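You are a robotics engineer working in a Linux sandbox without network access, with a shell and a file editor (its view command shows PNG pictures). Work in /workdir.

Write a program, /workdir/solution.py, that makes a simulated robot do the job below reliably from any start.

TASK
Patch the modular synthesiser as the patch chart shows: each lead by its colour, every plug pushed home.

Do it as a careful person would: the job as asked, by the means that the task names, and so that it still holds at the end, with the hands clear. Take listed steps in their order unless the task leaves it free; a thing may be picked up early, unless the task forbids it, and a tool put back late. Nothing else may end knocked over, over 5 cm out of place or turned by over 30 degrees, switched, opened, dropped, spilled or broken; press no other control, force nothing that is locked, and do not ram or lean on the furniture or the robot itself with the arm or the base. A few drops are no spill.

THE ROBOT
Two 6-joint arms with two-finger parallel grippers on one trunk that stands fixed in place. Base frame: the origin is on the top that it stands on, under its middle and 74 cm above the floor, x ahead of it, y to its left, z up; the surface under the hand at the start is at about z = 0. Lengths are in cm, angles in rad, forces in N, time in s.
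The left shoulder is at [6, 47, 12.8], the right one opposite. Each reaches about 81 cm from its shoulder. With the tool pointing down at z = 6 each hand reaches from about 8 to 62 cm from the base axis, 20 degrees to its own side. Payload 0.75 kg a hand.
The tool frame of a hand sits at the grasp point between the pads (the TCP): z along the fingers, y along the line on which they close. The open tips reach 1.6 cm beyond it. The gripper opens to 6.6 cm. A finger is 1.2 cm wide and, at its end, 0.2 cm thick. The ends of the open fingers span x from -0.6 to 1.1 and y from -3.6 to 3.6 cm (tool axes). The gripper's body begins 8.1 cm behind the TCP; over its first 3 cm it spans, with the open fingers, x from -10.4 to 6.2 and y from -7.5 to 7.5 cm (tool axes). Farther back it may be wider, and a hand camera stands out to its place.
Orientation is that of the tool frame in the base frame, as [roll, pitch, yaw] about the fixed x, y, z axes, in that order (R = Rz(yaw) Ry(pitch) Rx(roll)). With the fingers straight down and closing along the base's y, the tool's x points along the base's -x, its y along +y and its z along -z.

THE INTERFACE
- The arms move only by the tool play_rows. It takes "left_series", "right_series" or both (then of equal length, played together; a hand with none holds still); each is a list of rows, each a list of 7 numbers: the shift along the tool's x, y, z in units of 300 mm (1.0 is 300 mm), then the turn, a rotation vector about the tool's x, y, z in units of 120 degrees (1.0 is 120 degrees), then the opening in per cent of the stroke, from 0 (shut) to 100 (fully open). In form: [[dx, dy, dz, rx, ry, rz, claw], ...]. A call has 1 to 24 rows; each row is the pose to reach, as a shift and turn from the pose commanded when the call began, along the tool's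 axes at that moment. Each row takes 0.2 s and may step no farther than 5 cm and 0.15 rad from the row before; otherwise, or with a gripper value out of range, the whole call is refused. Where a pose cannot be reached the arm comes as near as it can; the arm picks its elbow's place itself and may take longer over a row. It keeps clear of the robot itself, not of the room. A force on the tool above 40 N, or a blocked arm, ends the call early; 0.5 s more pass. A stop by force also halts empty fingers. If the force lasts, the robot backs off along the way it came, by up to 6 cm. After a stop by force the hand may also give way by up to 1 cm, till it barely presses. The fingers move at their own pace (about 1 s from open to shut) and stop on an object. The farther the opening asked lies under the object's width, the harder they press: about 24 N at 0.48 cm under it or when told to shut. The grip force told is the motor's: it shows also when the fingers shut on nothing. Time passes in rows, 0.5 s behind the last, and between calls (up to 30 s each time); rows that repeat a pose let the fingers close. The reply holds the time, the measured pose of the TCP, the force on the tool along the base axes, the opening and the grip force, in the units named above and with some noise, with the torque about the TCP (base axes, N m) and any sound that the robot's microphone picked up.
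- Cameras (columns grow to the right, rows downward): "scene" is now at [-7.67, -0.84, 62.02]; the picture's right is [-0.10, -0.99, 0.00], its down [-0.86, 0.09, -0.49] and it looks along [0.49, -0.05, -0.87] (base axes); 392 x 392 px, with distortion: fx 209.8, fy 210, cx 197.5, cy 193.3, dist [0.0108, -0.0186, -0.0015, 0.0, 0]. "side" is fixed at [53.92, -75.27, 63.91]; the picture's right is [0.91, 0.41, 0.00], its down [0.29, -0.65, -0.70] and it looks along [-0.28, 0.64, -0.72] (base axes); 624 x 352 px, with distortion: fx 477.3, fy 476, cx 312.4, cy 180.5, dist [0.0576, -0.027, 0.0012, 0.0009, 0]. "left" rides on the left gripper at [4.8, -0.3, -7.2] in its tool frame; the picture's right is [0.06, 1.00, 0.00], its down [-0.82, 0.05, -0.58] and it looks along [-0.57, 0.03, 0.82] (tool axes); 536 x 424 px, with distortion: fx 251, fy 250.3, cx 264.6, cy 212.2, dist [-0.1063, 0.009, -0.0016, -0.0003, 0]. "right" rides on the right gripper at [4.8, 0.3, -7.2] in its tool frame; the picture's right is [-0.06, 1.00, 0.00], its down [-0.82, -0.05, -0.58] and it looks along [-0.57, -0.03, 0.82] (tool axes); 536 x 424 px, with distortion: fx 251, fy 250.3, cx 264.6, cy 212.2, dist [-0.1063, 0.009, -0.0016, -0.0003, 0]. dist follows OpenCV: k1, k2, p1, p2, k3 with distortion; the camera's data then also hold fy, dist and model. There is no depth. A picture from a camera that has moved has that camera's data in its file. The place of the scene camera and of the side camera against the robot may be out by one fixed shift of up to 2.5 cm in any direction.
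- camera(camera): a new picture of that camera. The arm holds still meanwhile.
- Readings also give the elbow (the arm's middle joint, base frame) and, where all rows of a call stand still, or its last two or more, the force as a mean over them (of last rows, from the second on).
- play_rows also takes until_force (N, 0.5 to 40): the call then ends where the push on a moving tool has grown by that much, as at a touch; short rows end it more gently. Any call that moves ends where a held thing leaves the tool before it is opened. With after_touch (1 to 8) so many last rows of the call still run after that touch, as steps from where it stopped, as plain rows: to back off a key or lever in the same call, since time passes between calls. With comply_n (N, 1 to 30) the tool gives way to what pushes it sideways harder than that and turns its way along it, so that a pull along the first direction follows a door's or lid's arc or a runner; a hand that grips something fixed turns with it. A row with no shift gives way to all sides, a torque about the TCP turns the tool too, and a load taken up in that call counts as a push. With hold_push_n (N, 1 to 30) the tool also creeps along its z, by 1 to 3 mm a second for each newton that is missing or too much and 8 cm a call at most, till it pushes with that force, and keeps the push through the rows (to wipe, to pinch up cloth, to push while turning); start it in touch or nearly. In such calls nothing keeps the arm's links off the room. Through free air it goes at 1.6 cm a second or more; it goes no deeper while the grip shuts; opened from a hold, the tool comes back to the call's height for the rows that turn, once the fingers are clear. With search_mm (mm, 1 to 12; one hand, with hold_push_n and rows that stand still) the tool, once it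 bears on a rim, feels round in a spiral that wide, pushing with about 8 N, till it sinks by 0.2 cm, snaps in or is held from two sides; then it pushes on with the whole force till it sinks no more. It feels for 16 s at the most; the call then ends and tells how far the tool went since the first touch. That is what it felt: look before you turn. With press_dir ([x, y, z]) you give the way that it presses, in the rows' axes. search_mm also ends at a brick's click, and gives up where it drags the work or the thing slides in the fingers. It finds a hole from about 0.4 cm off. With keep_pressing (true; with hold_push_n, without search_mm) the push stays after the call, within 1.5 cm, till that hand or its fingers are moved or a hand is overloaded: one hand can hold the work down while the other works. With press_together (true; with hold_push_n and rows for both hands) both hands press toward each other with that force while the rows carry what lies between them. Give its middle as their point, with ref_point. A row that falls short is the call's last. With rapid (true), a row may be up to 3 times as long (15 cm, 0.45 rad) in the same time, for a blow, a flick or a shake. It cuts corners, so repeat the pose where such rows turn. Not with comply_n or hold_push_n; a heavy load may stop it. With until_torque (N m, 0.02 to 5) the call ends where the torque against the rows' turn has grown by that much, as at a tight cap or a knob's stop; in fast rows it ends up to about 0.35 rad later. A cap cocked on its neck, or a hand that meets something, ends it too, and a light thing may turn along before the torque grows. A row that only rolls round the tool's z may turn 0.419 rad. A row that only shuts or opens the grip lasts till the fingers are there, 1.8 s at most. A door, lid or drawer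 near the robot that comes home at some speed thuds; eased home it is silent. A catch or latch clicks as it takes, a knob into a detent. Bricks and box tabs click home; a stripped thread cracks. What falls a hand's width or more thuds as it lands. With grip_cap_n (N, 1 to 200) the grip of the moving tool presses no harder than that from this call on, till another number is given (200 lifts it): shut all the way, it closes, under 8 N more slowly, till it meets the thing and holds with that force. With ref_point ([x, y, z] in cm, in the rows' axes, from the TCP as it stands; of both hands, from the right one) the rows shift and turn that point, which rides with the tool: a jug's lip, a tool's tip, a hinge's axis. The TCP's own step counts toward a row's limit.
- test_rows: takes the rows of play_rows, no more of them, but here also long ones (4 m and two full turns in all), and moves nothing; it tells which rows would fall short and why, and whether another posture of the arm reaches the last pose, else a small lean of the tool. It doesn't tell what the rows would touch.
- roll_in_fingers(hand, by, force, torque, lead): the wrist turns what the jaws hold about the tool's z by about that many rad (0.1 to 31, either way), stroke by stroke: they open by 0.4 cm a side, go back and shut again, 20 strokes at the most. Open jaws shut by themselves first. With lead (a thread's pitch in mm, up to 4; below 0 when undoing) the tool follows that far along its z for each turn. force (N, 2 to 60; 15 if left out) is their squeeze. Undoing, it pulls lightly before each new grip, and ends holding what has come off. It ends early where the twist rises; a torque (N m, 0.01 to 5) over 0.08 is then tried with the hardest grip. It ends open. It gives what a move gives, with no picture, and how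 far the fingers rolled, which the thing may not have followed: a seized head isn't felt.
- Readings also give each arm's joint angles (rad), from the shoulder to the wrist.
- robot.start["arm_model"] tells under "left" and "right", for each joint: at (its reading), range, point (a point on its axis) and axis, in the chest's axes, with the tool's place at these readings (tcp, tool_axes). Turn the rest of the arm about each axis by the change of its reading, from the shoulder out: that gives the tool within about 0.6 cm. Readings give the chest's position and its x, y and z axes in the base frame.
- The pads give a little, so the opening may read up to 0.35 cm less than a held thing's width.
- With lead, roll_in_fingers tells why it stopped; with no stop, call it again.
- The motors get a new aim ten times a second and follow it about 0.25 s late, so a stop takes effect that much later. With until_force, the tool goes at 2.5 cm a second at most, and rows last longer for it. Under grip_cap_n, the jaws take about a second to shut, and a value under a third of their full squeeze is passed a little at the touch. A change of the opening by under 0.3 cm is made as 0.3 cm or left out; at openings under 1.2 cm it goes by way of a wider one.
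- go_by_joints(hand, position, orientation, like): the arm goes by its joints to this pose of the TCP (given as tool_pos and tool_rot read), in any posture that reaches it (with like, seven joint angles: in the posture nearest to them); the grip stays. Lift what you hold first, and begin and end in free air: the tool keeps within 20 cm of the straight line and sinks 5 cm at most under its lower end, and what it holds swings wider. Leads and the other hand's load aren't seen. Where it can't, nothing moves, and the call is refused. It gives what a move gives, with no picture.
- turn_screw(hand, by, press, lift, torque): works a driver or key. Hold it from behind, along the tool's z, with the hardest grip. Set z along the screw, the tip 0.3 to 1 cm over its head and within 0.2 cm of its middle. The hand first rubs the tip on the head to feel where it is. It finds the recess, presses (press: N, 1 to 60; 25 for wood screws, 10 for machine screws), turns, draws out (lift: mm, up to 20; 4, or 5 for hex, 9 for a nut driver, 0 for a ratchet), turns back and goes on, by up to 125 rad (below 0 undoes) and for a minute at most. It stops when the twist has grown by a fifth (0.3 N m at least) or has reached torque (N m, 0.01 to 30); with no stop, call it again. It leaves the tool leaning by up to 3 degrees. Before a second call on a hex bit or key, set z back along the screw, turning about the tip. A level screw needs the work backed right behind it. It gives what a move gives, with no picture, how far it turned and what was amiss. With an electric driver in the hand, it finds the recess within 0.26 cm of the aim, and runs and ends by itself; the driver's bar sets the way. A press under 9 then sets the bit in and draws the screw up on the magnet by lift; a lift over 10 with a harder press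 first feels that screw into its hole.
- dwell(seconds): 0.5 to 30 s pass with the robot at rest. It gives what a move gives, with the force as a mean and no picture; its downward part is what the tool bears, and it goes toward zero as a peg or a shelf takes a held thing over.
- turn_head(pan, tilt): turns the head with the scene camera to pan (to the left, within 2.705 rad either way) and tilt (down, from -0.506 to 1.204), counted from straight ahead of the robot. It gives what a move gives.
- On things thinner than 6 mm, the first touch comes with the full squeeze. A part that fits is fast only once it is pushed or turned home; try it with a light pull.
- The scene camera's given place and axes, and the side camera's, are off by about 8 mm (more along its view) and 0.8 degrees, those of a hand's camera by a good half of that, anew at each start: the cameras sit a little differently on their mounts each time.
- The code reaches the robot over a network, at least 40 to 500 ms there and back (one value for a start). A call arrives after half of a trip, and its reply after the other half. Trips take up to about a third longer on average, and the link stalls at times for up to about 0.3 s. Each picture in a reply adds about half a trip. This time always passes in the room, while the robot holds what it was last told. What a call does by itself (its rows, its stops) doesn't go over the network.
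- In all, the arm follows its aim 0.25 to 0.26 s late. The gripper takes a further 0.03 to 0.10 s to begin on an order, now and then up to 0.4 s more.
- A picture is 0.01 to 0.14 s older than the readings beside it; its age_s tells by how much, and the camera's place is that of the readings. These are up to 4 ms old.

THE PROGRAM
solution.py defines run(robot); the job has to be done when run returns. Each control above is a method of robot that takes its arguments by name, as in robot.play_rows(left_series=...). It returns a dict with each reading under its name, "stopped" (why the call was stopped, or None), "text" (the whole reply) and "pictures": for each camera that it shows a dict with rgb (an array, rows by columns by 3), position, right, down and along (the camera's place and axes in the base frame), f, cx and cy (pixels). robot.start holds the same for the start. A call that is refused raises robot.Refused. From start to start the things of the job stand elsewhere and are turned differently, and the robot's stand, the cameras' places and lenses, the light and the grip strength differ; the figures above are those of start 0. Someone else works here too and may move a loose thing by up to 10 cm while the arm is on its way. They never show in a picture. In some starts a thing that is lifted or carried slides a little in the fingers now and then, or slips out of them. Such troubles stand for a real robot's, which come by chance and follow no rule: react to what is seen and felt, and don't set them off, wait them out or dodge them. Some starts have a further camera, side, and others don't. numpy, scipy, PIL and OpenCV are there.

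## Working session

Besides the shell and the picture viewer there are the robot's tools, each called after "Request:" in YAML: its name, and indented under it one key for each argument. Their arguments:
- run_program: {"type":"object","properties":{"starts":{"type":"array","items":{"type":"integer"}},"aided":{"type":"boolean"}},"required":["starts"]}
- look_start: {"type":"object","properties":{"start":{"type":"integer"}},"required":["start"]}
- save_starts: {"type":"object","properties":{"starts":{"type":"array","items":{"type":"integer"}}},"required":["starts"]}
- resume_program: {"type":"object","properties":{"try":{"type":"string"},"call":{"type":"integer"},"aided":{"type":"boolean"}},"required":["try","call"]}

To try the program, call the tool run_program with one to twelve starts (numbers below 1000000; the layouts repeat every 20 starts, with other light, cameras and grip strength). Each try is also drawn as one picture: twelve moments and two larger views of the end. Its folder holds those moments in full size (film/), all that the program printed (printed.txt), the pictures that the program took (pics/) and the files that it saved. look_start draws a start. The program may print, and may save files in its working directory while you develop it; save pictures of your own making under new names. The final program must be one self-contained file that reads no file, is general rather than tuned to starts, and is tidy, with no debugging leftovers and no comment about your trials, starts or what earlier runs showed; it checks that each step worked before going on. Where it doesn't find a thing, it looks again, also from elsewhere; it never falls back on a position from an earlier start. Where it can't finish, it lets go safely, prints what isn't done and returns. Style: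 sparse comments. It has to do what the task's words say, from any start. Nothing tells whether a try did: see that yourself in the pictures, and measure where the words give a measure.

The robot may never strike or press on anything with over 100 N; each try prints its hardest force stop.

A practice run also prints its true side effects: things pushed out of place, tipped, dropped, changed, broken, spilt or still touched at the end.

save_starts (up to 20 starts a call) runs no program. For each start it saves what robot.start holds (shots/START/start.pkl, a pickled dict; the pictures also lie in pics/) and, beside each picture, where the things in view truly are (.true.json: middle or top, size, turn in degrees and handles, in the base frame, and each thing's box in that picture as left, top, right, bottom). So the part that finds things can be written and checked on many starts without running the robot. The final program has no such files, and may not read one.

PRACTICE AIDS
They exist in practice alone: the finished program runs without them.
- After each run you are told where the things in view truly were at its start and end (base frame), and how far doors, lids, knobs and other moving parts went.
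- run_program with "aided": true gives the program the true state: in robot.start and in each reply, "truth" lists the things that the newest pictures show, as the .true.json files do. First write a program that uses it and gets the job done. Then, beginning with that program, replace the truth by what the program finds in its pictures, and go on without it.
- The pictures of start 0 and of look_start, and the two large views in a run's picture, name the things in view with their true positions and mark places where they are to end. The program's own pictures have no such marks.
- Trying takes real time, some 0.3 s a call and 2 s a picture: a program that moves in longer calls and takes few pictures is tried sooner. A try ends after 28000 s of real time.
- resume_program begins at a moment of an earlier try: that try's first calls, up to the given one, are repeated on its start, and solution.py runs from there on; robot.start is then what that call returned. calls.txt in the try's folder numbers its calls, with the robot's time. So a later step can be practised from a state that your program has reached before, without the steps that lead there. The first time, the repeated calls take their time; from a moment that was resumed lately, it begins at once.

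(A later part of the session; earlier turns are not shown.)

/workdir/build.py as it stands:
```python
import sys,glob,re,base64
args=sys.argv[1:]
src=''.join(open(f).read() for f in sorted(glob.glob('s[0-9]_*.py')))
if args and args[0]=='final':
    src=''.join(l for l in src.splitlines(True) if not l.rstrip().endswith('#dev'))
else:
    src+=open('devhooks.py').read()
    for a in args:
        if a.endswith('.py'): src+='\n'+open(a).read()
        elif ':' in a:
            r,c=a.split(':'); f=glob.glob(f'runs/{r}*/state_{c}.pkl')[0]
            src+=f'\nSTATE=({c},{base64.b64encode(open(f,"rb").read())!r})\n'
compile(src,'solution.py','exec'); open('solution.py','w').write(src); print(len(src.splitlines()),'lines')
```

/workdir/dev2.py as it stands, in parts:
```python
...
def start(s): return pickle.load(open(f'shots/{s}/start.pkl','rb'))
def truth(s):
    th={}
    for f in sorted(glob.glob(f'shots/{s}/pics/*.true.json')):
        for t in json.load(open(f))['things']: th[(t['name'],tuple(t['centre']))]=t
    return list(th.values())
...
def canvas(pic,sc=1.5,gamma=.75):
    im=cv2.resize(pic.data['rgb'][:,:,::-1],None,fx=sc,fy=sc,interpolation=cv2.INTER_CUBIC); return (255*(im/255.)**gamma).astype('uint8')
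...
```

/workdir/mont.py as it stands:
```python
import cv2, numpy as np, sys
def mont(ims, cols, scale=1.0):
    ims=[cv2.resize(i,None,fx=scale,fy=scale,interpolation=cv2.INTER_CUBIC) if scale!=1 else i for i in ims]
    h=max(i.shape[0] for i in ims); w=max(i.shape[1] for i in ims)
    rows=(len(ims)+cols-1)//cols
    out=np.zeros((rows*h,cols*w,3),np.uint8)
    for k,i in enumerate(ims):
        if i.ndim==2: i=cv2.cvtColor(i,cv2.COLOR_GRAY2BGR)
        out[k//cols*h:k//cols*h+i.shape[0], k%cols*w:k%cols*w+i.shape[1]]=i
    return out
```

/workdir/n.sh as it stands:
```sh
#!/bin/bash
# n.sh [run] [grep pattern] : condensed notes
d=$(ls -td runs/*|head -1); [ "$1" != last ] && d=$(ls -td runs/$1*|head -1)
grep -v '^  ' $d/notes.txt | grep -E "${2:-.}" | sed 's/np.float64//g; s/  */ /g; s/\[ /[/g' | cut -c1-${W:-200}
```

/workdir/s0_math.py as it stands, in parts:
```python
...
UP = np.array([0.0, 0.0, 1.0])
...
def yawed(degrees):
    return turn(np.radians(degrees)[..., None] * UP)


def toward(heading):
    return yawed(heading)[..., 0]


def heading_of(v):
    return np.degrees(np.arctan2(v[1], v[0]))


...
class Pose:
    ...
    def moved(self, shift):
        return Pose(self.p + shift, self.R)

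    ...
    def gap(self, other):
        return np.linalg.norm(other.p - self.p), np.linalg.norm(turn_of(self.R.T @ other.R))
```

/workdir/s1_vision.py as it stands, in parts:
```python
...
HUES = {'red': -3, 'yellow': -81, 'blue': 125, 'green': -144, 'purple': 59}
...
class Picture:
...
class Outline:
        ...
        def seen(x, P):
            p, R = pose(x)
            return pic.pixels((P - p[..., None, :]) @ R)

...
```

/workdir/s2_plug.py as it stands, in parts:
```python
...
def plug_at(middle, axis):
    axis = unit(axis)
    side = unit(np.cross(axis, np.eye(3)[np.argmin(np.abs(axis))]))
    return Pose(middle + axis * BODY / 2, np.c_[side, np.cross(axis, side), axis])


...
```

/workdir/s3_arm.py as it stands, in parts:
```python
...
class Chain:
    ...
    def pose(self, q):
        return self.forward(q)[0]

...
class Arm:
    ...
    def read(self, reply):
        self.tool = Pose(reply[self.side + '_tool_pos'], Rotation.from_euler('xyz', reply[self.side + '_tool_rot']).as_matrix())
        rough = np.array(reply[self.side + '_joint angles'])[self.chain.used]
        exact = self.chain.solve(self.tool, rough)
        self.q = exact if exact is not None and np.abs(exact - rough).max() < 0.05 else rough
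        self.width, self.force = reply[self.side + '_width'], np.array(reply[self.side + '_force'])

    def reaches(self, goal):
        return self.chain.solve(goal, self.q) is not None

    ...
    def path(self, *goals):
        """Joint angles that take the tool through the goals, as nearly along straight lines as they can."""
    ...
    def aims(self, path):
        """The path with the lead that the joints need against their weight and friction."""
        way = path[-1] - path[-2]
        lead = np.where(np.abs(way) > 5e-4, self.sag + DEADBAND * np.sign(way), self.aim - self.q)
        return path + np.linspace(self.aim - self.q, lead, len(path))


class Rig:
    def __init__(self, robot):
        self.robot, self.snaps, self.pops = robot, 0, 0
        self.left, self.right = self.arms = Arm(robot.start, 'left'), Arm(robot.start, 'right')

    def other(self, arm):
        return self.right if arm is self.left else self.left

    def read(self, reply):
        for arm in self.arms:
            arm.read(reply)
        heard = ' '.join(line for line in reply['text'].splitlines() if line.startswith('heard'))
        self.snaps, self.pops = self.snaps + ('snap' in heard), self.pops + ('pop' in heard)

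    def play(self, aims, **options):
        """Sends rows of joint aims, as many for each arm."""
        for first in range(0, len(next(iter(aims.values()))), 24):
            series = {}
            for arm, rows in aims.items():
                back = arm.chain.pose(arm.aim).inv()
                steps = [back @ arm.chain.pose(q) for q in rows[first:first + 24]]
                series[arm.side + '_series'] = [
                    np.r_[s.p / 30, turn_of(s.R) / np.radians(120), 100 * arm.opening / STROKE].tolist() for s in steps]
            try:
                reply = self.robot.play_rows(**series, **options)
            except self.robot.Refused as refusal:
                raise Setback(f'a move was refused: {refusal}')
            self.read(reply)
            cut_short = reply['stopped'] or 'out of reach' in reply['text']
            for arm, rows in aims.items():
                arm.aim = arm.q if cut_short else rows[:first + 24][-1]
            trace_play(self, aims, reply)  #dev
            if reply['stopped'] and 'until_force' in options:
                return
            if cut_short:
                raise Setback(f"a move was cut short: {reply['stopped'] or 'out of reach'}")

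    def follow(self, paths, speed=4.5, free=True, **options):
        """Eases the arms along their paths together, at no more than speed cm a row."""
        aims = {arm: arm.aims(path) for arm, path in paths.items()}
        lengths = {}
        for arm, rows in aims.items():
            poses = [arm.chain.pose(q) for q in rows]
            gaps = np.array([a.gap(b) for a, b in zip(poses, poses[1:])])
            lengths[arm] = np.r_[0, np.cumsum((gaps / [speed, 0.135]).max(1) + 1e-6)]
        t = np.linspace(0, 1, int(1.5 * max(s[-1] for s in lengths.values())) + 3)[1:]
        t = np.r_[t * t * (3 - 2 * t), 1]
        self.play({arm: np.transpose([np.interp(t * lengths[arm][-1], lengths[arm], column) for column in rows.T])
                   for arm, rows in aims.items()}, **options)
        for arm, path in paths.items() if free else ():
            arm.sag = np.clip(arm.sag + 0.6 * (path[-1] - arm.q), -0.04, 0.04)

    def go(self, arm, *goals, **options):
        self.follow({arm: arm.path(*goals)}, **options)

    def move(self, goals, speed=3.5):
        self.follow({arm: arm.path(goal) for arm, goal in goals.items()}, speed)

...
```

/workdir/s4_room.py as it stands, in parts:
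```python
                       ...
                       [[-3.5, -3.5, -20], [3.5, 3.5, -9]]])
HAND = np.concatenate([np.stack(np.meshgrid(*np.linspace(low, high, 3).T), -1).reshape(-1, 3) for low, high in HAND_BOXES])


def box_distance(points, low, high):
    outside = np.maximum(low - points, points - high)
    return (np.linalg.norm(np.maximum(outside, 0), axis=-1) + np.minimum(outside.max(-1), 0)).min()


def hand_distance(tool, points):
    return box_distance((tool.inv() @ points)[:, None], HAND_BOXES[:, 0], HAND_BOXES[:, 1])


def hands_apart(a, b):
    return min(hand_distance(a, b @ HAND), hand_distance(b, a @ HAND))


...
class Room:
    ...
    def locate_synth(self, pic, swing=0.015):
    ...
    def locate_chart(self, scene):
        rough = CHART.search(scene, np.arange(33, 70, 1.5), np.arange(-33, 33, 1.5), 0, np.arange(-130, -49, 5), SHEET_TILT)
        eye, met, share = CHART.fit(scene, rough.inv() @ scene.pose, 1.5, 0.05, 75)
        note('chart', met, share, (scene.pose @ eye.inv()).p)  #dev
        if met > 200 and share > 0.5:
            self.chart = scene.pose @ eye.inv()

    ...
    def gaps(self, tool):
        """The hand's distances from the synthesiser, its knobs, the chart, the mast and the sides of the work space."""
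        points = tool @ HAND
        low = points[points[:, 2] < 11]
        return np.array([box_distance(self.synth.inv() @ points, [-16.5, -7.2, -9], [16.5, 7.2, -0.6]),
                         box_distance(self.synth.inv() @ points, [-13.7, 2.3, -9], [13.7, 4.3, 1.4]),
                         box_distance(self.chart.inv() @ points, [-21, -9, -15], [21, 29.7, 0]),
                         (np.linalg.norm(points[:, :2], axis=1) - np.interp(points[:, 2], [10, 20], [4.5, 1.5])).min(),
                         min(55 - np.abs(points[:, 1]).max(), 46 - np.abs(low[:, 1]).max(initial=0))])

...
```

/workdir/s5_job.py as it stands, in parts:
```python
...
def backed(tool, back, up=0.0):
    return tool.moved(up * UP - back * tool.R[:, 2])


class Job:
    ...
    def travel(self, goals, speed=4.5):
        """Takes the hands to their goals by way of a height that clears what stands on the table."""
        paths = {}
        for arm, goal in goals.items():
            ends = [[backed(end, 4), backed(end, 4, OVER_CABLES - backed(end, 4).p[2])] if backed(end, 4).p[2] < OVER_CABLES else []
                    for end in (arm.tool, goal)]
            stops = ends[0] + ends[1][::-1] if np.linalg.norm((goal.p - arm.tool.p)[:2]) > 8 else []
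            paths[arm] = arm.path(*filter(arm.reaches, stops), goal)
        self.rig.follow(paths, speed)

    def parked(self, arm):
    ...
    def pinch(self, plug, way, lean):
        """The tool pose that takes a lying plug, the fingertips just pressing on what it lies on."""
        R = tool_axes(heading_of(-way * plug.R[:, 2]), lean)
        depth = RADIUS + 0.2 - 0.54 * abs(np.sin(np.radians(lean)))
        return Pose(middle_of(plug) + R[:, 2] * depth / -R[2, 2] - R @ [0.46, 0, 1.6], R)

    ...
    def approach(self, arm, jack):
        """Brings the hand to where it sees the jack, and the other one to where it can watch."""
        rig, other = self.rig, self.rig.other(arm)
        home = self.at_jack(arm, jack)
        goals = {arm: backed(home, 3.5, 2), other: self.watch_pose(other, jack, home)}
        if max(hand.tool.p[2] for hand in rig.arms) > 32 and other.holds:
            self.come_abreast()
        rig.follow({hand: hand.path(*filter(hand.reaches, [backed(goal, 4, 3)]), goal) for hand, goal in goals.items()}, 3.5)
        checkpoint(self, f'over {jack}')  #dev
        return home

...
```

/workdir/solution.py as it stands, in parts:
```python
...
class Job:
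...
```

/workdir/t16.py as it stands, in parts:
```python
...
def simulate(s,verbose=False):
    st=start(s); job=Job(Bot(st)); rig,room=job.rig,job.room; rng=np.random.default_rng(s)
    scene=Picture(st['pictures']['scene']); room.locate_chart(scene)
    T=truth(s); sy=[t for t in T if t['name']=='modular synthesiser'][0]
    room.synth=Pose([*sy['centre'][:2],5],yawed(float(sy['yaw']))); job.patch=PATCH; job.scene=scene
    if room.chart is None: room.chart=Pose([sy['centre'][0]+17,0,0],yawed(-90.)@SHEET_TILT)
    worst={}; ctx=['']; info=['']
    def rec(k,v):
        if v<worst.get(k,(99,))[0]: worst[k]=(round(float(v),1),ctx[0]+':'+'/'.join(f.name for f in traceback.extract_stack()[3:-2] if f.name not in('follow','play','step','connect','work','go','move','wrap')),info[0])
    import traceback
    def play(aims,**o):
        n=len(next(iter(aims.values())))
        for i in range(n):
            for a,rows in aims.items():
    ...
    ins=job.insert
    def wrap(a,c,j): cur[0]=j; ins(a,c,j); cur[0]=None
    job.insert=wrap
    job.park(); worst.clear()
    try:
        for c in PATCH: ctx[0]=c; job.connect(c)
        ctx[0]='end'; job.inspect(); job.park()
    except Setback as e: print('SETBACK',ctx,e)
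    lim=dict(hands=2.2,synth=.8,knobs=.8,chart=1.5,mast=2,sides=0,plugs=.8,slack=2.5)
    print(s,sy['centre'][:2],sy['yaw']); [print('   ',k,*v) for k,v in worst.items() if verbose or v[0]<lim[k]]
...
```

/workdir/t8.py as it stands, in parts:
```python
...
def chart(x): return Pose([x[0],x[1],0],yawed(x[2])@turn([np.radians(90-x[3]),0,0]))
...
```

```bash
cd /workdir && cat > t19.py <<'E'
exec(open('dev2.py').read())
def note(*a): pass
class Bot:
    def __init__(s,st): s.start=st
ims=[]
for s in range(20):
    st=start(s); job=Job(Bot(st)); room=job.room; T=truth(s); sy=[t for t in T if t['name']=='modular synthesiser'][0]
    scene=Picture(st['pictures']['scene']); seen=room.locate_synth(scene)
    if seen: scene.pose=scene.pose.moved(np.r_[sy['centre'][:2],5]-seen.p)
    room.locate_chart(scene); room.synth=Pose([*sy['centre'][:2],5],yawed(float(sy['yaw'])))
    if room.chart is None: print(s,'no chart'); continue
    out=[]
    for colour in HUES:
        P=[t for t in T if t['name']==colour+' plug']; L=[t for t in T if t['name']==colour+' synth lead']
        if not P or not L: out.append(colour+' unseen'); continue
        best=[]
        for t in P:
            ax=toward(t['yaw']+90.); ax*=np.sign(ax@(np.array(t['centre'])-L[0]['centre'])); plug=plug_at(np.array(t['centre'])-.7*ax,ax)
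            for arm in job.rig.arms:
              for way in (1,-1):
                for lean in range(-40,41,10):
                    tool=job.pinch(plug,way,lean); g=room.gaps(tool)[:4]
                    if all(arm.reaches(tool.moved(u*UP)) for u in (0,7)): best.append((round(min(g.min(),5),1),-abs(lean),way,lean,arm.side,int(g.argmin())))
        b=max(best)
        if b[0]<3: out.append((colour,P[0]['centre'][:2],b[0],b[2:],[x[0] for x in sorted(best)[::-1] if x[2]==1][:1]))
    print(s,bool(seen),room.chart.p.round(1),round(heading_of(room.chart.R[:,0])),out)
    if s in(1,8,10): ims.append(canvas(scene,3)[150:650,200:1000])
cv2.imwrite('v/a.png',mont(ims,2))
E
python3 t19.py | sed 's/np.float64//g'
```

```text
0 True [ 49.  -11.7   0. ] -87 []
1 no chart
2 True [48.7 -7.4  1. ] -96 []
3 True [51.8 -7.7  0.8] -89 []
4 True [ 50.1 -10.    0.4] -92 []
5 True [50.3 -8.4  1. ] -90 []
6 True [ 51.1 -19.    1.1] -85 []
7 True [ 46.6 -15.3   0.1] -84 []
8 True [ 45.7 -12.1   0.4] -91 [('purple', [48.8, 18.6], (2.5), (1, 20, 'left', 2), [(2.5)])]
9 True [ 52.6 -14.    0.5] -91 []
10 True [45.9 -3.5  0.6] -83 []
11 True [52.7 -0.7  0.8] -89 []
12 True [49.1 -7.   0.7] -96 []
13 True [ 51.3 -10.8   0.4] -93 []
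14 True [49.1 -8.6 -0.1] -97 []
15 True [ 48.5 -14.5   0.5] -89 []
16 no chart
17 True [49.1 -9.   0. ] -100 []
18 True [ 52.  -12.7   0.6] -93 [('purple', [50.2, 16.5], (2.8), (1, 10, 'left', 2), [(2.8)])]
19 True [50.8 -7.7  0.7] -88 []
```

View /workdir/v/a.png

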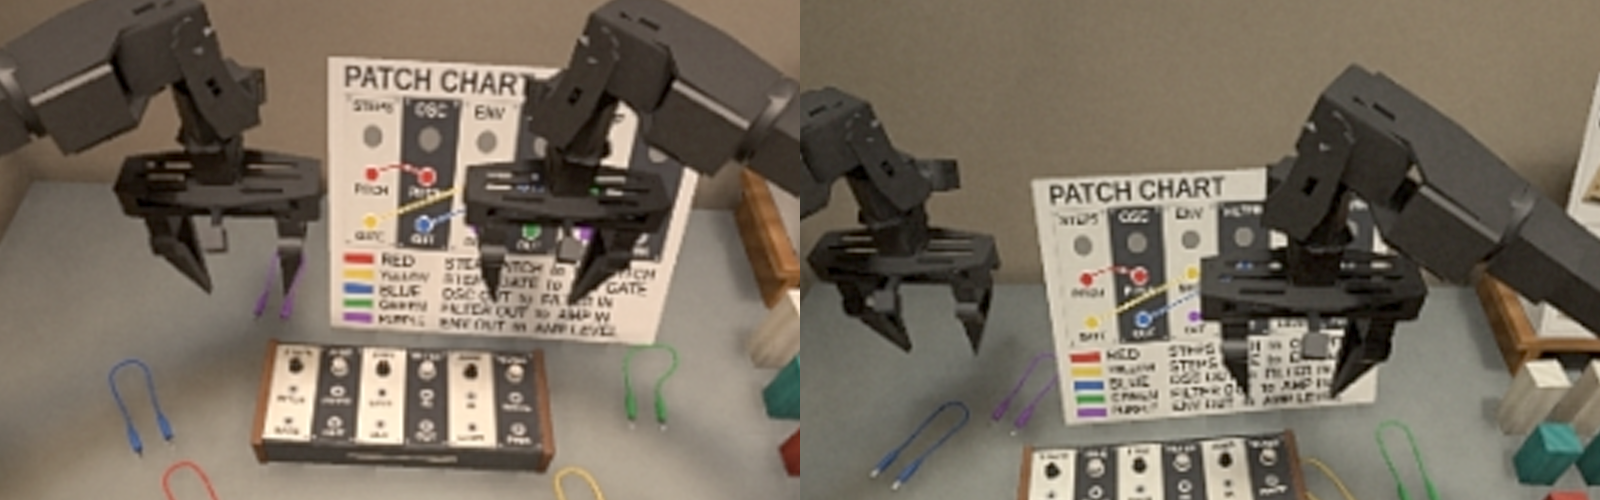

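```bash
cd /workdir && python3 - <<'E'
s=open('s4_room.py').read()
s=s.replace("""                         (np.linalg.norm(points[:, :2], axis=1) - np.interp(points[:, 2], [10, 20], [4.5, 1.5])).min(),""",
"""                         min(hand_distance(tool, MAST[:2]) - 4.5, hand_distance(tool, MAST[2:]) - 2),""")
s=s.replace("""

def box_distance""","""
MAST = np.array([[min(-0.18 * (z - 12), 0), 0, z] for z in range(4, 50, 4)])


def box_distance""",1).replace("HAND_BOXES])\n\nMAST","HAND_BOXES])\nMAST")
open('s4_room.py','w').write(s)
s=open('s3_arm.py').read()
a=s.index("    def follow(self"); b=s.index("        for arm, path in paths.items() if free")
s=s[:a]+'''    def follow(self, paths, speed=4.5, free=True, **options):
        """Eases the arms along their paths together, at no more than speed cm a row."""
        aims = {arm: arm.aims(path) for arm, path in paths.items()}
        t = np.linspace(0, 1, int(1.5 * max(arm.progress(rows, speed)[-1] for arm, rows in aims.items())) + 3)[1:]
        t = np.r_[t * t * (3 - 2 * t), 1]
        self.play({arm: arm.spaced(rows, speed, t) for arm, rows in aims.items()}, **options)
'''+s[b:]
s=s.replace('''    def go(self, arm''','''    def follow_apart(self, paths, speed):
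        """Moves the hands together, or one after the other where they would come too near."""
        if len(paths) == 1:
            return self.follow(paths, speed)
        a, b = paths
        A, B = ([arm.chain.pose(q) for q in arm.spaced(paths[arm], speed, np.linspace(0, 1, 12))] for arm in paths)
        orders = [([paths], zip(A, B)),
                  ([{a: paths[a]}, {b: paths[b]}], zip(A + A[-1:] * 12, B[:1] * 12 + B)),
                  ([{b: paths[b]}, {a: paths[a]}], zip(A[:1] * 12 + A, B + B[-1:] * 12))]
        for stage in max(orders, key=lambda order: min(3, *(hands_apart(*pair) for pair in order[1])))[0]:
            self.follow(stage, speed)

    def go(self, arm''')
s=s.replace('''        return path + np.linspace(self.aim - self.q, lead, len(path))
''','''        return path + np.linspace(self.aim - self.q, lead, len(path))

    def progress(self, path, speed):
        """How many rows it takes to each point of the path."""
        poses = [self.chain.pose(q) for q in path]
        gaps = np.array([a.gap(b) for a, b in zip(poses, poses[1:])])
        return np.r_[0, np.cumsum((gaps / [speed, 0.135]).max(1) + 1e-6)]

    def spaced(self, path, speed, shares):
        rows = self.progress(path, speed)
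        return np.transpose([np.interp(shares * rows[-1], rows, column) for column in path.T])
''')
open('s3_arm.py','w').write(s)
s=open('s5_job.py').read()
s=s.replace("        self.rig.follow(paths, speed)\n","        self.rig.follow_apart(paths, speed)\n")
s=s.replace("rig.follow({hand: hand.path(*filter","rig.follow_apart({hand: hand.path(*filter")
open('s5_job.py','w').write(s)
s=open('t16.py').read()
s=s.replace("'follow',","'follow','follow_apart',").replace("room.locate_chart(scene)\n","pass\n")
s=s.replace("    room.synth=Pose(","    seen=room.locate_synth(scene)\n    if seen: scene.pose=scene.pose.moved(np.r_[sy['centre'][:2],5]-seen.p)\n    room.locate_chart(scene)\n    room.synth=Pose(",1)
s=s.replace("Pose([sy['centre'][0]+17,0,0]","Pose([50,-12,0]").replace("slack=2.5","slack=.3")
open('t16.py','w').write(s)
E
grep -n "MAST" s4_room.py; (python3 t16.py 0 1 2 3 4 5 6 7 8 9 > o1.txt 2>&1 &  python3 t16.py 10 11 12 13 14 15 16 17 18 19 > o2.txt 2>&1; wait); cat o1.txt o2.txt | grep -v 'knobs 0.[3-9]' | cut -c1-150
```

```text
10:MAST = np.array([[min(-0.18 * (z - 12), 0), 0, z] for z in range(4, 50, 4)])
96:                         min(hand_distance(tool, MAST[:2]) - 4.5, hand_distance(tool, MAST[2:]) - 2),
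0 [30.2, -3.7] -77.0
1 [32.6, -3.9] -102.0
    hands 0.7 green:insert/approach 6/18 [31. -4. 17.] [ 30. -14.  17.]
2 [33.7, -1.2] -94.0
3 [31.7, -1.9] -80.0
    hands 1.6 purple:take 3/5 [19. -1. 23.] [20. -6. 38.]
    mast 1.6 end:travel 2/19 [16.  2. 19.] [ 35. -35.  26.]
    slack -0.7 purple:insert/approach 9/10 [19.  8. 28.] [ 26. -11.  15.]
4 [32.4, -3.7] -97.0
5 [36.1, -2.7] -86.0
    hands 2.0 purple:take 3/5 [18. -1. 24.] [20. -6. 38.]
    slack -2.5 purple:insert/approach 10/11 [19.  8. 28.] [ 30. -11.  15.]
6 [31.8, -3.2] -111.0
    hands -0.6 green:insert/approach 8/21 [30. -4. 17.] [ 28. -12.  17.]
    mast 1.9 end:travel 13/18 [35. 35. 26.] [15. -5. 22.]
7 [31.7, -2.6] -105.0
    hands 0.5 green:insert/approach 6/18 [29. -3. 17.] [ 29. -12.  17.]
    mast 1.8 end:travel 14/19 [35. 35. 26.] [16. -2. 19.]
8 [32.9, -1.2] -89.0
9 [34.5, -3.9] -92.0
    hands 1.3 yellow:insert/approach/come_abreast 0/12 [20.  6. 38.] [18.  2. 22.]
    slack -2.5 purple:insert/approach 8/10 [19.  8. 28.] [ 28. -12.  15.]
10 [31.2, 3.6] -85.0
    hands 1.9 purple:insert/approach/come_abreast 1/12 [19. -2. 21.] [20. -6. 38.]
11 [36.1, 3.0] -87.0
    hands 1.8 red:take 3/5 [20. -0. 24.] [20. -6. 38.]
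12 [30.6, -2.9] -113.0
    hands -0.6 green:insert/approach 8/21 [29. -4. 17.] [ 27. -12.  17.]
13 [36.6, -3.4] -98.0
    slack -2.6 purple:insert/approach 9/11 [19.  8. 28.] [ 30. -11.  15.]
14 [37.7, 1.1] -90.0
15 [35.7, -3.9] -78.0
16 [34.7, -2.4] -114.0
17 [29.1, -3.0] -93.0
    hands 0.8 green:insert/approach 6/17 [26. -4. 17.] [ 27. -13.  17.]
    mast 1.1 purple:fetch/travel 3/20 [18. -3. 15.] [ 27. -13.  19.]
18 [34.3, 2.9] -88.0
19 [36.0, -2.7] -87.0
    hands 1.8 blue:take 3/5 [20. -2. 23.] [20. -6. 39.]
    slack -2.7 purple:insert/approach 9/11 [19.  8. 28.] [ 30. -11.  15.]
```

```bash
cd /workdir && python3 - <<'E'
s=open('s3_arm.py').read()
s=s.replace("""        if len(paths) == 1:
            return self.follow(paths, speed)""","""        if len(paths) == 1 or all(arm.holds for arm in paths):
            return self.follow(paths, speed)""")
s=s.replace("""        self.follow({arm: arm.path(goal) for arm, goal in goals.items()}, speed)""","""        self.follow_apart({arm: arm.path(goal) for arm, goal in goals.items()}, speed)""")
open('s3_arm.py','w').write(s)
s=open('s5_job.py').read()
s=s.replace("""        rig.follow_apart({hand: hand.path(*filter(hand.reaches, [backed(goal, 4, 3)]), goal) for hand, goal in goals.items()}, 3.5)
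""","""        rig.move({hand: next(filter(hand.reaches, [backed(goal, 4, 3), backed(goal, 0, 4)]), goal) for hand, goal in goals.items()})
        rig.move(goals)
""")
open('s5_job.py','w').write(s)
E
(python3 t16.py 0 1 2 3 4 5 6 7 8 9 > o1.txt 2>&1 &  python3 t16.py 10 11 12 13 14 15 16 17 18 19 > o2.txt 2>&1; wait); cat o1.txt o2.txt | grep -v 'knobs 0.[3-9]\|take\|abreast\|mast 1' | cut -c1-150
```

```text
0 [30.2, -3.7] -77.0
1 [32.6, -3.9] -102.0
2 [33.7, -1.2] -94.0
3 [31.7, -1.9] -80.0
4 [32.4, -3.7] -97.0
5 [36.1, -2.7] -86.0
6 [31.8, -3.2] -111.0
    hands 1.6 green:insert/approach 9/19 [29. -4. 17.] [ 28. -12.  21.]
7 [31.7, -2.6] -105.0
8 [32.9, -1.2] -89.0
9 [34.5, -3.9] -92.0
10 [31.2, 3.6] -85.0
11 [36.1, 3.0] -87.0
12 [30.6, -2.9] -113.0
    hands 1.6 green:insert/approach 9/19 [27. -3. 17.] [ 27. -12.  21.]
13 [36.6, -3.4] -98.0
14 [37.7, 1.1] -90.0
15 [35.7, -3.9] -78.0
16 [34.7, -2.4] -114.0
17 [29.1, -3.0] -93.0
    hands 0.6 green:insert/approach 0/12 [19. -3. 17.] [ 25. -12.  11.]
18 [34.3, 2.9] -88.0
19 [36.0, -2.7] -87.0
```

```bash
cd /workdir && python3 build.py
```

```text
1519 lines
```

Request:
run_program:
  starts: [0]
  aided: true

```text
start 0: the program ran to its end; ended at 0 s after 1 calls; force stops 0; side effects: none; picture: runs/018_start0/film.png
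truly, at the start (base frame, cm): red synth lead middle [29.1, 23.5, 0.2]; red plug middle [21.3, 22.4, 0.5], turned 112.0 degrees; red plug middle [22.6, 19.0, 0.5], turned 112.0 degrees; yellow synth lead middle [21.3, -23.7, 0.2]; yellow plug middle [13.4, -23.0, 0.5], turned 98.0 degrees; yellow plug middle [13.9, -26.6, 0.5], turned 98.0 degrees; blue synth lead middle [48.4, 27.7, 0.2]; blue plug middle [41.3, 31.3, 0.5], turned 77.0 degrees; blue plug middle [40.5, 27.8, 0.5], turned 76.0 degrees; green synth lead middle [47.9, -41.6, 0.2]; green plug middle [42.3, -36.0, 0.5], turned 58.0 degrees; green plug middle [40.4, -39.1, 0.5], turned 58.0 degrees; purple synth lead middle [49.4, 23.9, 0.4]; purple plug middle [41.4, 23.4, 0.5], turned 105.0 degrees; purple plug middle [42.5, 20.3, 0.5], turned 104.0 degrees; modular synthesiser middle [30.2, -3.7, 3.1], turned -77.0 degrees
truly, at the end (base frame, cm): red synth lead middle [29.1, 23.5, 0.2]; red plug middle [21.3, 22.4, 0.5], turned 112.0 degrees; red plug middle [22.6, 19.0, 0.5], turned 112.0 degrees; yellow synth lead middle [21.3, -23.7, 0.2]; yellow plug middle [13.4, -23.0, 0.5], turned 98.0 degrees; yellow plug middle [13.9, -26.6, 0.5], turned 98.0 degrees; blue synth lead middle [48.4, 27.7, 0.2]; blue plug middle [41.3, 31.3, 0.5], turned 77.0 degrees; blue plug middle [40.5, 27.8, 0.5], turned 76.0 degrees; green synth lead middle [47.9, -41.6, 0.2]; green plug middle [42.3, -36.0, 0.5], turned 58.0 degrees; green plug middle [40.4, -39.1, 0.5], turned 58.0 degrees; purple synth lead middle [49.4, 23.9, 0.4]; purple plug middle [41.4, 23.4, 0.5], turned 105.0 degrees; purple plug middle [42.5, 20.3, 0.5], turned 104.0 degrees; modular synthesiser middle [30.2, -3.7, 3.1], turned -77.0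 degrees
KeyError: 'left_tool_pos'
```

```bash
cd /workdir && python3 - <<'E'
s=open('s3_arm.py').read()
s=s.replace("""            arm.read(reply)
        heard =""","""            arm.read(reply)
        self.listen(reply)

    def listen(self, reply):
        heard =""")
s=s.replace("""        self.read(reply)
        pic = Picture(""","""        self.listen(reply)
        pic = Picture(""")
s=s.replace("reply['text'].splitlines()","reply.get('text', '').splitlines()")
open('s3_arm.py','w').write(s)
E
python3 build.py
```

```text
1522 lines
```

Request:
run_program:
  starts: [0]
  aided: true

```text
start 0: the program ran to its end; ended at 288 s after 211 calls; force stops 0; side effects: synth yellow lead a is still touched; picture: runs/019_start0/film.png
truly, at the start (base frame, cm): red synth lead middle [29.1, 23.5, 0.2]; red plug middle [21.3, 22.4, 0.5], turned 112.0 degrees; red plug middle [22.6, 19.0, 0.5], turned 112.0 degrees; yellow synth lead middle [21.3, -23.7, 0.2]; yellow plug middle [13.4, -23.0, 0.5], turned 98.0 degrees; yellow plug middle [13.9, -26.6, 0.5], turned 98.0 degrees; blue synth lead middle [48.4, 27.7, 0.2]; blue plug middle [41.3, 31.3, 0.5], turned 77.0 degrees; blue plug middle [40.5, 27.8, 0.5], turned 76.0 degrees; green synth lead middle [47.9, -41.6, 0.2]; green plug middle [42.3, -36.0, 0.5], turned 58.0 degrees; green plug middle [40.4, -39.1, 0.5], turned 58.0 degrees; purple synth lead middle [49.4, 23.9, 0.4]; purple plug middle [41.4, 23.4, 0.5], turned 105.0 degrees; purple plug middle [42.5, 20.3, 0.5], turned 104.0 degrees; modular synthesiser middle [30.2, -3.7, 3.1], turned -77.0 degrees
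truly, at the end (base frame, cm): red synth lead middle [31.2, 6.8, 12.2]; red plug middle [27.4, 8.7, 6.2], turned 90.0 degrees; red plug middle [28.5, 3.7, 6.1], turned 93.0 degrees; yellow synth lead middle [17.1, -0.8, 31.4]; yellow plug middle [20.4, -6.7, 36.2], turned -154.0 degrees; yellow plug middle [18.1, -0.8, 20.2], turned -13.0 degrees; blue synth lead middle [48.4, 27.7, 0.2]; blue plug middle [41.3, 31.3, 0.5], turned 77.0 degrees; blue plug middle [40.5, 27.8, 0.5], turned 76.0 degrees; green synth lead middle [47.9, -41.6, 0.2]; green plug middle [42.3, -36.0, 0.5], turned 58.0 degrees; green plug middle [40.4, -39.1, 0.5], turned 58.0 degrees; purple synth lead middle [49.4, 23.9, 0.4]; purple plug middle [41.4, 23.4, 0.5], turned 105.0 degrees; purple plug middle [42.5, 20.3, 0.5], turned 104.0 degrees; modular synthesiser middle [30.2, -3.7, 3.1], turned -77.0 degrees
yellow lead: no plug hangs there
yellow lead: no plug hangs there
yellow lead: the plug sits badly in the fingers
yellow lead: no plug hangs there
<run_path>.Setback: no plug hangs there
```

```bash
cd /workdir; W=150 ./n.sh 019 '.' | grep -v 'panel\|lowered\|fingers [lr]\|closer\|lying\| chart\|synth' | head -190
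```

```text
[4 p3] aligned [array([29.21, -4.34, 5.11]), array([29.86, -4.01, 5.19])] [-2.27 0.32 0.75]
[9 p6] pinch left 1 0
[14 p8] TEXT ["stopped in row 5 (left hand): the force on the tool changed by as much as was asked; the commanded pose now lies on the row's line, as 
[15 p8] pinched 0.81 [-0.4 1.5 0.5] [-0.04 -0.09 0.39]
[17 p8] CHECKPOINT red t 29.7
[19 p9] hanging [17.96 0.63 20.59] [0.01 0.17 -0.98] 1.0 [([20.7, 6.0, 39.6], 63), ([18.9, 0.2, 20.5], 8)]
[19 p9] take 3.74 0.16 10.75
[21 p10] hanging [17.95 0.21 20.58] [-0.03 0.11 -0.99] 0.9 [([20.7, 6.0, 39.7], 63), ([18.4, -0.3, 20.5], 7)]
[21 p10] take 2.68 0.08 7.48
[23 p11] hanging [18.03 0.09 20.71] [-0.05 0.08 -1. ] 0.9 [([20.7, 6.0, 39.7], 63), ([18.4, -0.3, 20.5], 7)]
[23 p11] take 0.39 0.04 7.05
[25 p12] hanging [18.12 0.18 20.67] [-0.08 0.07 -0.99] 0.78 [([20.7, 6.0, 39.7], 63), ([18.4, -0.3, 20.5], 7)]
[26 p12] taken 0.81 [1.76 0. 1.8 ] 51.6
[26 p12] CHECKPOINT red t 39.5
[30 p12] CHECKPOINT red t 49.3
[32 p13] hanging [17.27 -2.4 19.16] [-0.25 0.03 -0.97] 0.9 [([18.7, -0.9, 19.0], 14), ([20.5, -6.7, 36.7], 38)]
[32 p13] take 5.84 0.13 5.27
[34 p14] hanging [17.57 -1.82 19.28] [-0.27 -0.06 -0.96] 0.8 [([18.9, -0.9, 19.0], 14), ([20.5, -6.7, 36.7], 38)]
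[34 p14] hanging [17.58 -1.85 19.2 ] [-0.08 -0.25 -0.97] 0.8 [([18.9, -0.9, 19.0], 14), ([20.5, -6.7, 36.7], 38)]
[34 p14] take 2.61 0.02 3.29
[36 p15] hanging [18.17 -2.59 19.45] [-0.24 -0.08 -0.97] 0.8 [([19.5, -1.7, 19.1], 15), ([20.5, -6.7, 36.7], 38)]
[36 p15] take 0.85 0.04 2.94
[38 p16] hanging [18.58 -3.2 19.23] [-0.26 -0.06 -0.96] 0.7 [([19.9, -2.3, 18.8], 16), ([20.5, -6.7, 36.7], 38)]
[38 p16] hanging [18.48 -3.12 19.15] [0.01 -0.34 -0.94] 0.8 [([19.9, -2.3, 18.8], 16), ([20.5, -6.7, 36.7], 38)]
[38 p16] take 0.5 0.37 7.3
[40 p17] hanging [17.58 -2.09 18.99] [-0.05 -0.25 -0.97] 0.9 [([19.1, -1.6, 19.1], 15), ([20.5, -6.8, 36.8], 38)]
[40 p17] hanging [17.52 -2.06 18.8 ] [0.19 -0.63 -0.75] 0.58 [([19.1, -1.6, 19.1], 15), ([20.5, -6.8, 36.8], 38)]
[40 p17] hanging [17.59 -2.11 18.98] [-0.13 -0.13 -0.98] 0.72 [([19.1, -1.6, 19.1], 15), ([20.5, -6.8, 36.8], 38)]
[41 p17] taken 0.37 [2.23 -0. 0.54] 54.57
[42 p17] take 4.1 0.1 10.11
[44 p18] hanging [17.5 -1.9 18.78] [-0.13 -0.15 -0.98] 0.86 [([19.1, -1.3, 18.9], 14), ([20.5, -6.8, 36.8], 38)]
[44 p18] take 3.05 0.13 5.91
[46 p19] hanging [17.6 -1.83 19.11] [-0.14 -0.15 -0.98] 0.86 [([19.1, -1.3, 18.9], 14), ([20.5, -6.8, 36.8], 38)]
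[46 p19] hanging [17.62 -1.87 19.07] [0.02 -0.33 -0.94] 0.88 [([19.1, -1.3, 18.9], 14), ([20.5, -6.8, 36.8], 38)]
[46 p19] take 0.46 0.23 8.96
[48 p20] hanging [17.69 -1.73 18.75] [-0.04 -0.27 -0.96] 0.98 [([19.2, -1.3, 18.9], 14), ([20.5, -6.8, 36.8], 38)]
[48 p20] hanging [17.68 -1.72 18.73] [-0.15 -0.1 -0.98] 0.78 [([19.2, -1.3, 18.9], 14), ([20.5, -6.8, 36.8], 38)]
[49 p20] taken 0.84 [1.39 0. 1.54] 53.25
[49 p20] CHECKPOINT red t 69.2
[49 p20] watch [8.08 2.94 8.38] 81.4 55.0
[53 p20] CHECKPOINT over (0, 0) t 78.4
[55 p22] plug [0.58, 0.26] in hand [1.68 -0.07 1.19] [0.84 -0.06 0.54] face [-13.92 -1.54 5.14] axis [-0.04 -0.09] [([25.6, 9.4, 11.2], 4), ([31.7, 1.
[60 p24] plug [0.56, 0.4] in hand [1.66 -0.07 1.21] [0.83 -0.06 0.55] face [-12.35 0.12 2.22] axis [0.02 0.02] [([27.4, 8.3, 8.3], 2), ([31.8, 1.2, 12
[60 p24] HOVER [0.39 0.05 0.82] 1.76 angle 56.66
[65 p26] plug [0.6, 0.32] in hand [1.7 -0.08 1.22] [0.83 -0.06 0.55] face [-12.74 0.19 1.84] axis [-0. 0.] [([27.4, 8.7, 7.9], 1), ([31.8, 1.3, 12.2],
[65 p26] HOVER [-0.04 0.1 0.44] 0.34 angle 56.43
[66 p26] push [0. 0.12 0.06] [0.4 1.6 2.2] 0.81
[67 p26] push [-0.02 0.04 -0.19] [-2.8 5.2 5. ] 0.81
[68 p26] push [0.03 -0.11 -0.37] [-0.8 1.8 3.8] 0.79
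[69 p26] push [0.04 -0.13 -0.54] [-0.7 -0.8 6.8] 0.79
[70 p26] push [0.06 -0.1 -0.57] [-0.8 -0.4 9.6] 0.79
[71 p26] push [-0.01 -0.07 -0.82] [2.3 -0.9 9.7] 0.79
[72 p26] push [-0.03 -0.07 -0.87] [0.2 -0.2 12.6] 0.79
[73 p26] stir [-0.05 -0.1 -1.06] [-3.4 0.5 13.6] 0.79
[74 p26] push [-0.07 -0.05 -1.08] [-2.7 -0.6 16.7] 0.79
[75 p26] stir [0.25 -0.06 -1.45] [1.6 -3. 11.6] 0.68
[76 p26] push [0.22 -0.05 -1.48] [1.1 -2.6 14.9] 0.68
[77 p26] TEXT ['heard: snap']
[77 p26] stir [0.18 -0.03 -1.82] [2.8 -7.1 9.8] 0.66
[81 p27] proud red (0, 0) [((-0.0), 0.92)]
[81 p27] CHECKPOINT red t 108.7
[81 p27] watch [-7.17 3.82 8.73] -68.6 55.0
[84 p27] CHECKPOINT over (1, 0) t 119.5
[86 p29] plug [0.64, 0.34] in hand [2.12 0.02 1.35] [0.8 0.05 0.59] face [-6.13 -2.92 4.6 ] axis [-0.06 -0.05] [([27.3, 8.6, 6.2], 0), ([26.0, 1.5, 10
[91 p31] plug [0.84, 0.36] in hand [2.08 0.02 1.36] [0.81 0.05 0.59] face [-7.73 0.28 2.04] axis [-0.01 0. ] [([27.3, 8.6, 6.2], 0), ([28.7, 3.8, 8.2]
[91 p31] HOVER [-0.12 0.18 0.64] 0.55 angle 53.81
[92 p31] push [0.12 -0.02 0.26] [0.7 1.5 3.1] 0.79
[93 p31] push [0.06 -0.08 -0.17] [0.3 -0.5 2.4] 0.79
[94 p31] push [0.1 -0.12 -0.24] [-0.6 0.9 4.9] 0.79
[95 p31] push [0. -0.04 -0.56] [-0.2 -2. 4.9] 0.79
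[96 p31] push [0.01 0. -0.68] [-0.7 -2.7 7.4] 0.79
[97 p31] push [0.05 0. -1. ] [-0.2 -3. 8.4] 0.79
[98 p31] push [0.02 0.03 -1.07] [-1. -3.1 11. ] 0.77
[99 p31] push [0. 0.08 -1.1 ] [-1.7 -1.5 15.7] 0.77
[100 p31] stir [0.13 0.03 -1.31] [2. -1.3 9.5] 0.62
[101 p31] push [0.11 0.04 -1.32] [2.5 -2.9 13.7] 0.62
[102 p31] stir [0.17 0.07 -1.39] [3.4 -0.8 12.7] 0.59
[103 p31] push [0.17 0.06 -1.4 ] [4.3 3.6 14.9] 0.59
[104 p31] TEXT ['heard: snap']
[104 p31] stir [0.18 0.04 -1.8 ] [5.7 4.1 11.9] 0.59
[108 p32] proud red (1, 0) [((-0.01), 0.94)]
[108 p32] CHECKPOINT red t 145.5
[110 p33] pinch right 1 -10
[115 p35] TEXT ["stopped in row 5 (right hand): the force on the tool changed by as much as was asked; the commanded pose now lies on the row's line, 
[116 p35] pinched 0.81 [1.2 2.4 0.9] [-0.01 0.21 0.35]
[118 p35] CHECKPOINT yellow t 167.9
[120 p36] hanging [19.27 -0.98 21.08] [-0.13 0.04 -0.99] 0.76 [([20.0, -6.0, 38.8], 55), ([21.2, -0.3, 21.0], 10)]
[120 p36] take 5.26 0.11 5.8
[122 p37] hanging [19.57 -0.5 21.31] [-0.14 0.06 -0.99] 0.76 [([20.0, -6.0, 38.9], 55), ([21.0, 0.3, 20.9], 8)]
[122 p37] hanging [19.47 -0.39 21.26] [0.14 -0.24 -0.96] 0.76 [([20.0, -6.0, 38.9], 55), ([21.0, 0.3, 20.9], 8)]
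[122 p37] take 2.9 0.03 3.41
[124 p38] hanging [19.9 -0.78 21.32] [-0.15 0.07 -0.99] 0.72 [([20.1, -6.0, 38.9], 54), ([21.2, 0.1, 20.9], 7)]
[124 p38] hanging [19.83 -0.74 21.14] [0.17 -0.27 -0.95] 0.7 [([20.1, -6.0, 38.9], 54), ([21.2, 0.1, 20.9], 7)]
[124 p38] take 0.57 0.01 3.06
[126 p39] hanging [20.45 -1.31 21.32] [-0.14 0.07 -0.99] 0.7 [([20.1, -6.0, 38.9], 54), ([21.7, -0.4, 20.9], 8)]
[126 p39] hanging [20.36 -1.23 21.15] [0.18 -0.29 -0.94] 0.76 [([20.1, -6.0, 38.9], 54), ([21.7, -0.4, 20.9], 8)]
[127 p39] taken 0.84 [0.81 -0. 2.55] 20.49
[127 p39] CHECKPOINT yellow t 178.4
[131 p39] CHECKPOINT yellow t 188.2
[137 p42] hanging [17.31 1.79 20.74] [-0.1 0.09 -0.99] 1.0 [([18.9, 2.2, 20.7], 16), ([21.1, 6.4, 35.5], 15)]
[137 p42] hanging [17.33 1.82 20.76] [-0.01 0.26 -0.97] 1.0 [([18.9, 2.2, 20.7], 16), ([21.1, 6.4, 35.5], 15)]
[137 p42] take 7.21 0.02 7.45
[139 p43] SETBACK yellow no plug hangs there
[139 p43] CHECKPOINT yellow t 196.1
[141 p44] hanging [17.58 2.2 21.09] [-0.14 0.06 -0.99] 1.0 [([18.9, 2.3, 20.8], 15), ([20.7, 6.6, 36.4], 15)]
[141 p44] take 5.55 0.03 6.23
[143 p45] SETBACK yellow no plug hangs there
[143 p45] CHECKPOINT yellow t 200.1
[149 p48] hanging [17.36 1.55 20.03] [-0.13 0.07 -0.99] 1.0 [([19.1, 2.2, 19.9], 16), ([20.7, 6.5, 35.7], 16)]
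[149 p48] hanging [17.38 1.58 20.04] [-0.04 0.24 -0.97] 1.0 [([19.1, 2.2, 19.9], 16), ([20.7, 6.5, 35.7], 16)]
[149 p48] take 7.24 0.01 7.06
[151 p49] hanging [18.01 2.25 20.31] [-0.18 0.1 -0.98] 0.92 [([19.1, 2.2, 19.9], 16), ([20.7, 6.5, 35.6], 16)]
[151 p49] take 3.83 0.02 3.06
[153 p50] hanging [18.51 2.58 20.19] [-0. 0.23 -0.97] 0.86 [([19.0, 2.3, 19.8], 15), ([20.7, 6.5, 35.6], 16)]
[153 p50] take 0.37 0.22 5.67
[155 p51] hanging [18.42 2.54 20.08] [0.03 0.3 -0.95] 1.0 [([19.0, 2.5, 19.8], 16), ([20.7, 6.5, 35.6], 16)]
[156 p51] taken 0.81 [1.63 0. 1.74] 44.0
[156 p51] CHECKPOINT yellow t 213.1
[156 p51] watch [-8.42 6.7 9.95] -83.6 55.0
[160 p51] CHECKPOINT over (2, 0) t 222.2
[162 p53] plug [0.78, 0.6] in hand [1.96 -0.02 1.58] [0.79 0.01 0.61] face [-1.38 -2.9 4.45] axis [-0.02 -0.02] [([27.1, -3.1, 10.6], 1), ([34.2, 6.6,
[167 p55] plug [0.54, 0.42] in hand [2.03 -0.02 1.65] [0.79 0.01 0.61] face [-2.65 0.15 1.96] axis [0. -0.01] [([29.7, -1.2, 8.1], 2), ([34.2, 6.5, 13
[167 p55] HOVER [-0.11 0.04 0.56] 0.34 angle 52.24
[168 p55] push [0.02 0.04 0.25] [-0.1 1.5 3.2] 0.79
[169 p55] push [0.13 -0.1 -0.05] [-0.1 1.4 2.9] 0.79
[170 p55] push [-0.01 -0.08 -0.36] [-1.1 -1.2 4.8] 0.79
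[171 p55] push [-0.07 -0.02 -0.57] [-1.9 -2.3 6.8] 0.79
[172 p55] push [0.23 0.07 -0.69] [-2.6 -0.7 9.4] 0.79
[173 p55] push [0.11 0.03 -0.98] [0.8 -3.4 9.7] 0.81
[174 p55] push [0.11 0.04 -0.99] [-0.6 -6.8 12.9] 0.81
[175 p55] stir [-0.1 -0.11 -1.2 ] [-0.5 -5.2 10.5] 0.84
[176 p55] push [-0.03 0.03 -1.35] [-1.7 -8.7 14.2] 0.84
[177 p55] TEXT ['heard: snap']
[177 p55] push [-0. 0.01 -1.77] [-1. -4.7 11.5] 0.86
[181 p56] proud yellow (2, 0) [((-0.0), 1.0)]
[181 p56] CHECKPOINT yellow t 242.7
[181 p56] watch [10.78 -2.96 9.61] 51.4 55.0
[183 p56] CHECKPOINT over (0, 1) t 249.9
[185 p58] plug [0.6, 0.36] in hand [1.14 0.02 2.64] [0.42 0.01 0.91] face [-13.42 -4.1 4.76] axis [0.17 0.43] [([29.7, -1.2, 6.1], 1), ([22.6, 8.4, 10
[185 p58] SETBACK yellow the plug sits badly in the fingers
[185 p58] CHECKPOINT yellow t 249.9
[185 p58] watch [-8.42 6.7 9.95] -83.6 55.0
[187 p58] CHECKPOINT over (2, 0) t 257.7
[189 p60] proud yellow (2, 0) [((-0.01), 0.96), ((-0.03), 0.78)]
[192 p62] proud yellow (2, 0) [((-0.02), 0.98), ((-0.04), 0.68)]
[194 p62] regripped 0.84
[195 p62] pull [0. 0.01 0.01] [-2.9 -8.5 -2.3] 0.84
[196 p62] pull [0.02 0. 0.02] [-2. -3.6 -4.4] 0.84
[197 p62] pull [0.05 0.01 0.05] [-2. -3.2 -8.2] 0.84
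[198 p62] pull [0.06 0.01 0.07] [-1. 1. -10.2] 0.84
[199 p62] pull [0.06 0.02 0.09] [-0.5 1.6 -13.5] 0.84
[200 p62] pull [0.07 0.03 0.17] [-0.7 5. -13.5] 0.84
[201 p62] TEXT ['heard: pop']
[201 p62] pull [0.31 0.44 2.4 ] [0. 0.5 -4.4] 0.86
[203 p62] CHECKPOINT yellow t 274.3
[207 p62] CHECKPOINT yellow t 284.0
[209 p63] hanging [16.92 -2.17 20.57] [-0.3 -0.01 -0.95] 0.72 [([20.4, -6.7, 36.2], 41), ([18.2, -0.6, 20.2], 46)]
[209 p63] take 5.55 0.13 5.17
[211 p64] SETBACK yellow no plug hangs there
[211 p64] Traceback (most recent call last):
<run_path>.Setback: no plug hangs there
[211 p64] t 288.0 real time 691.09 cpu 14.35
```

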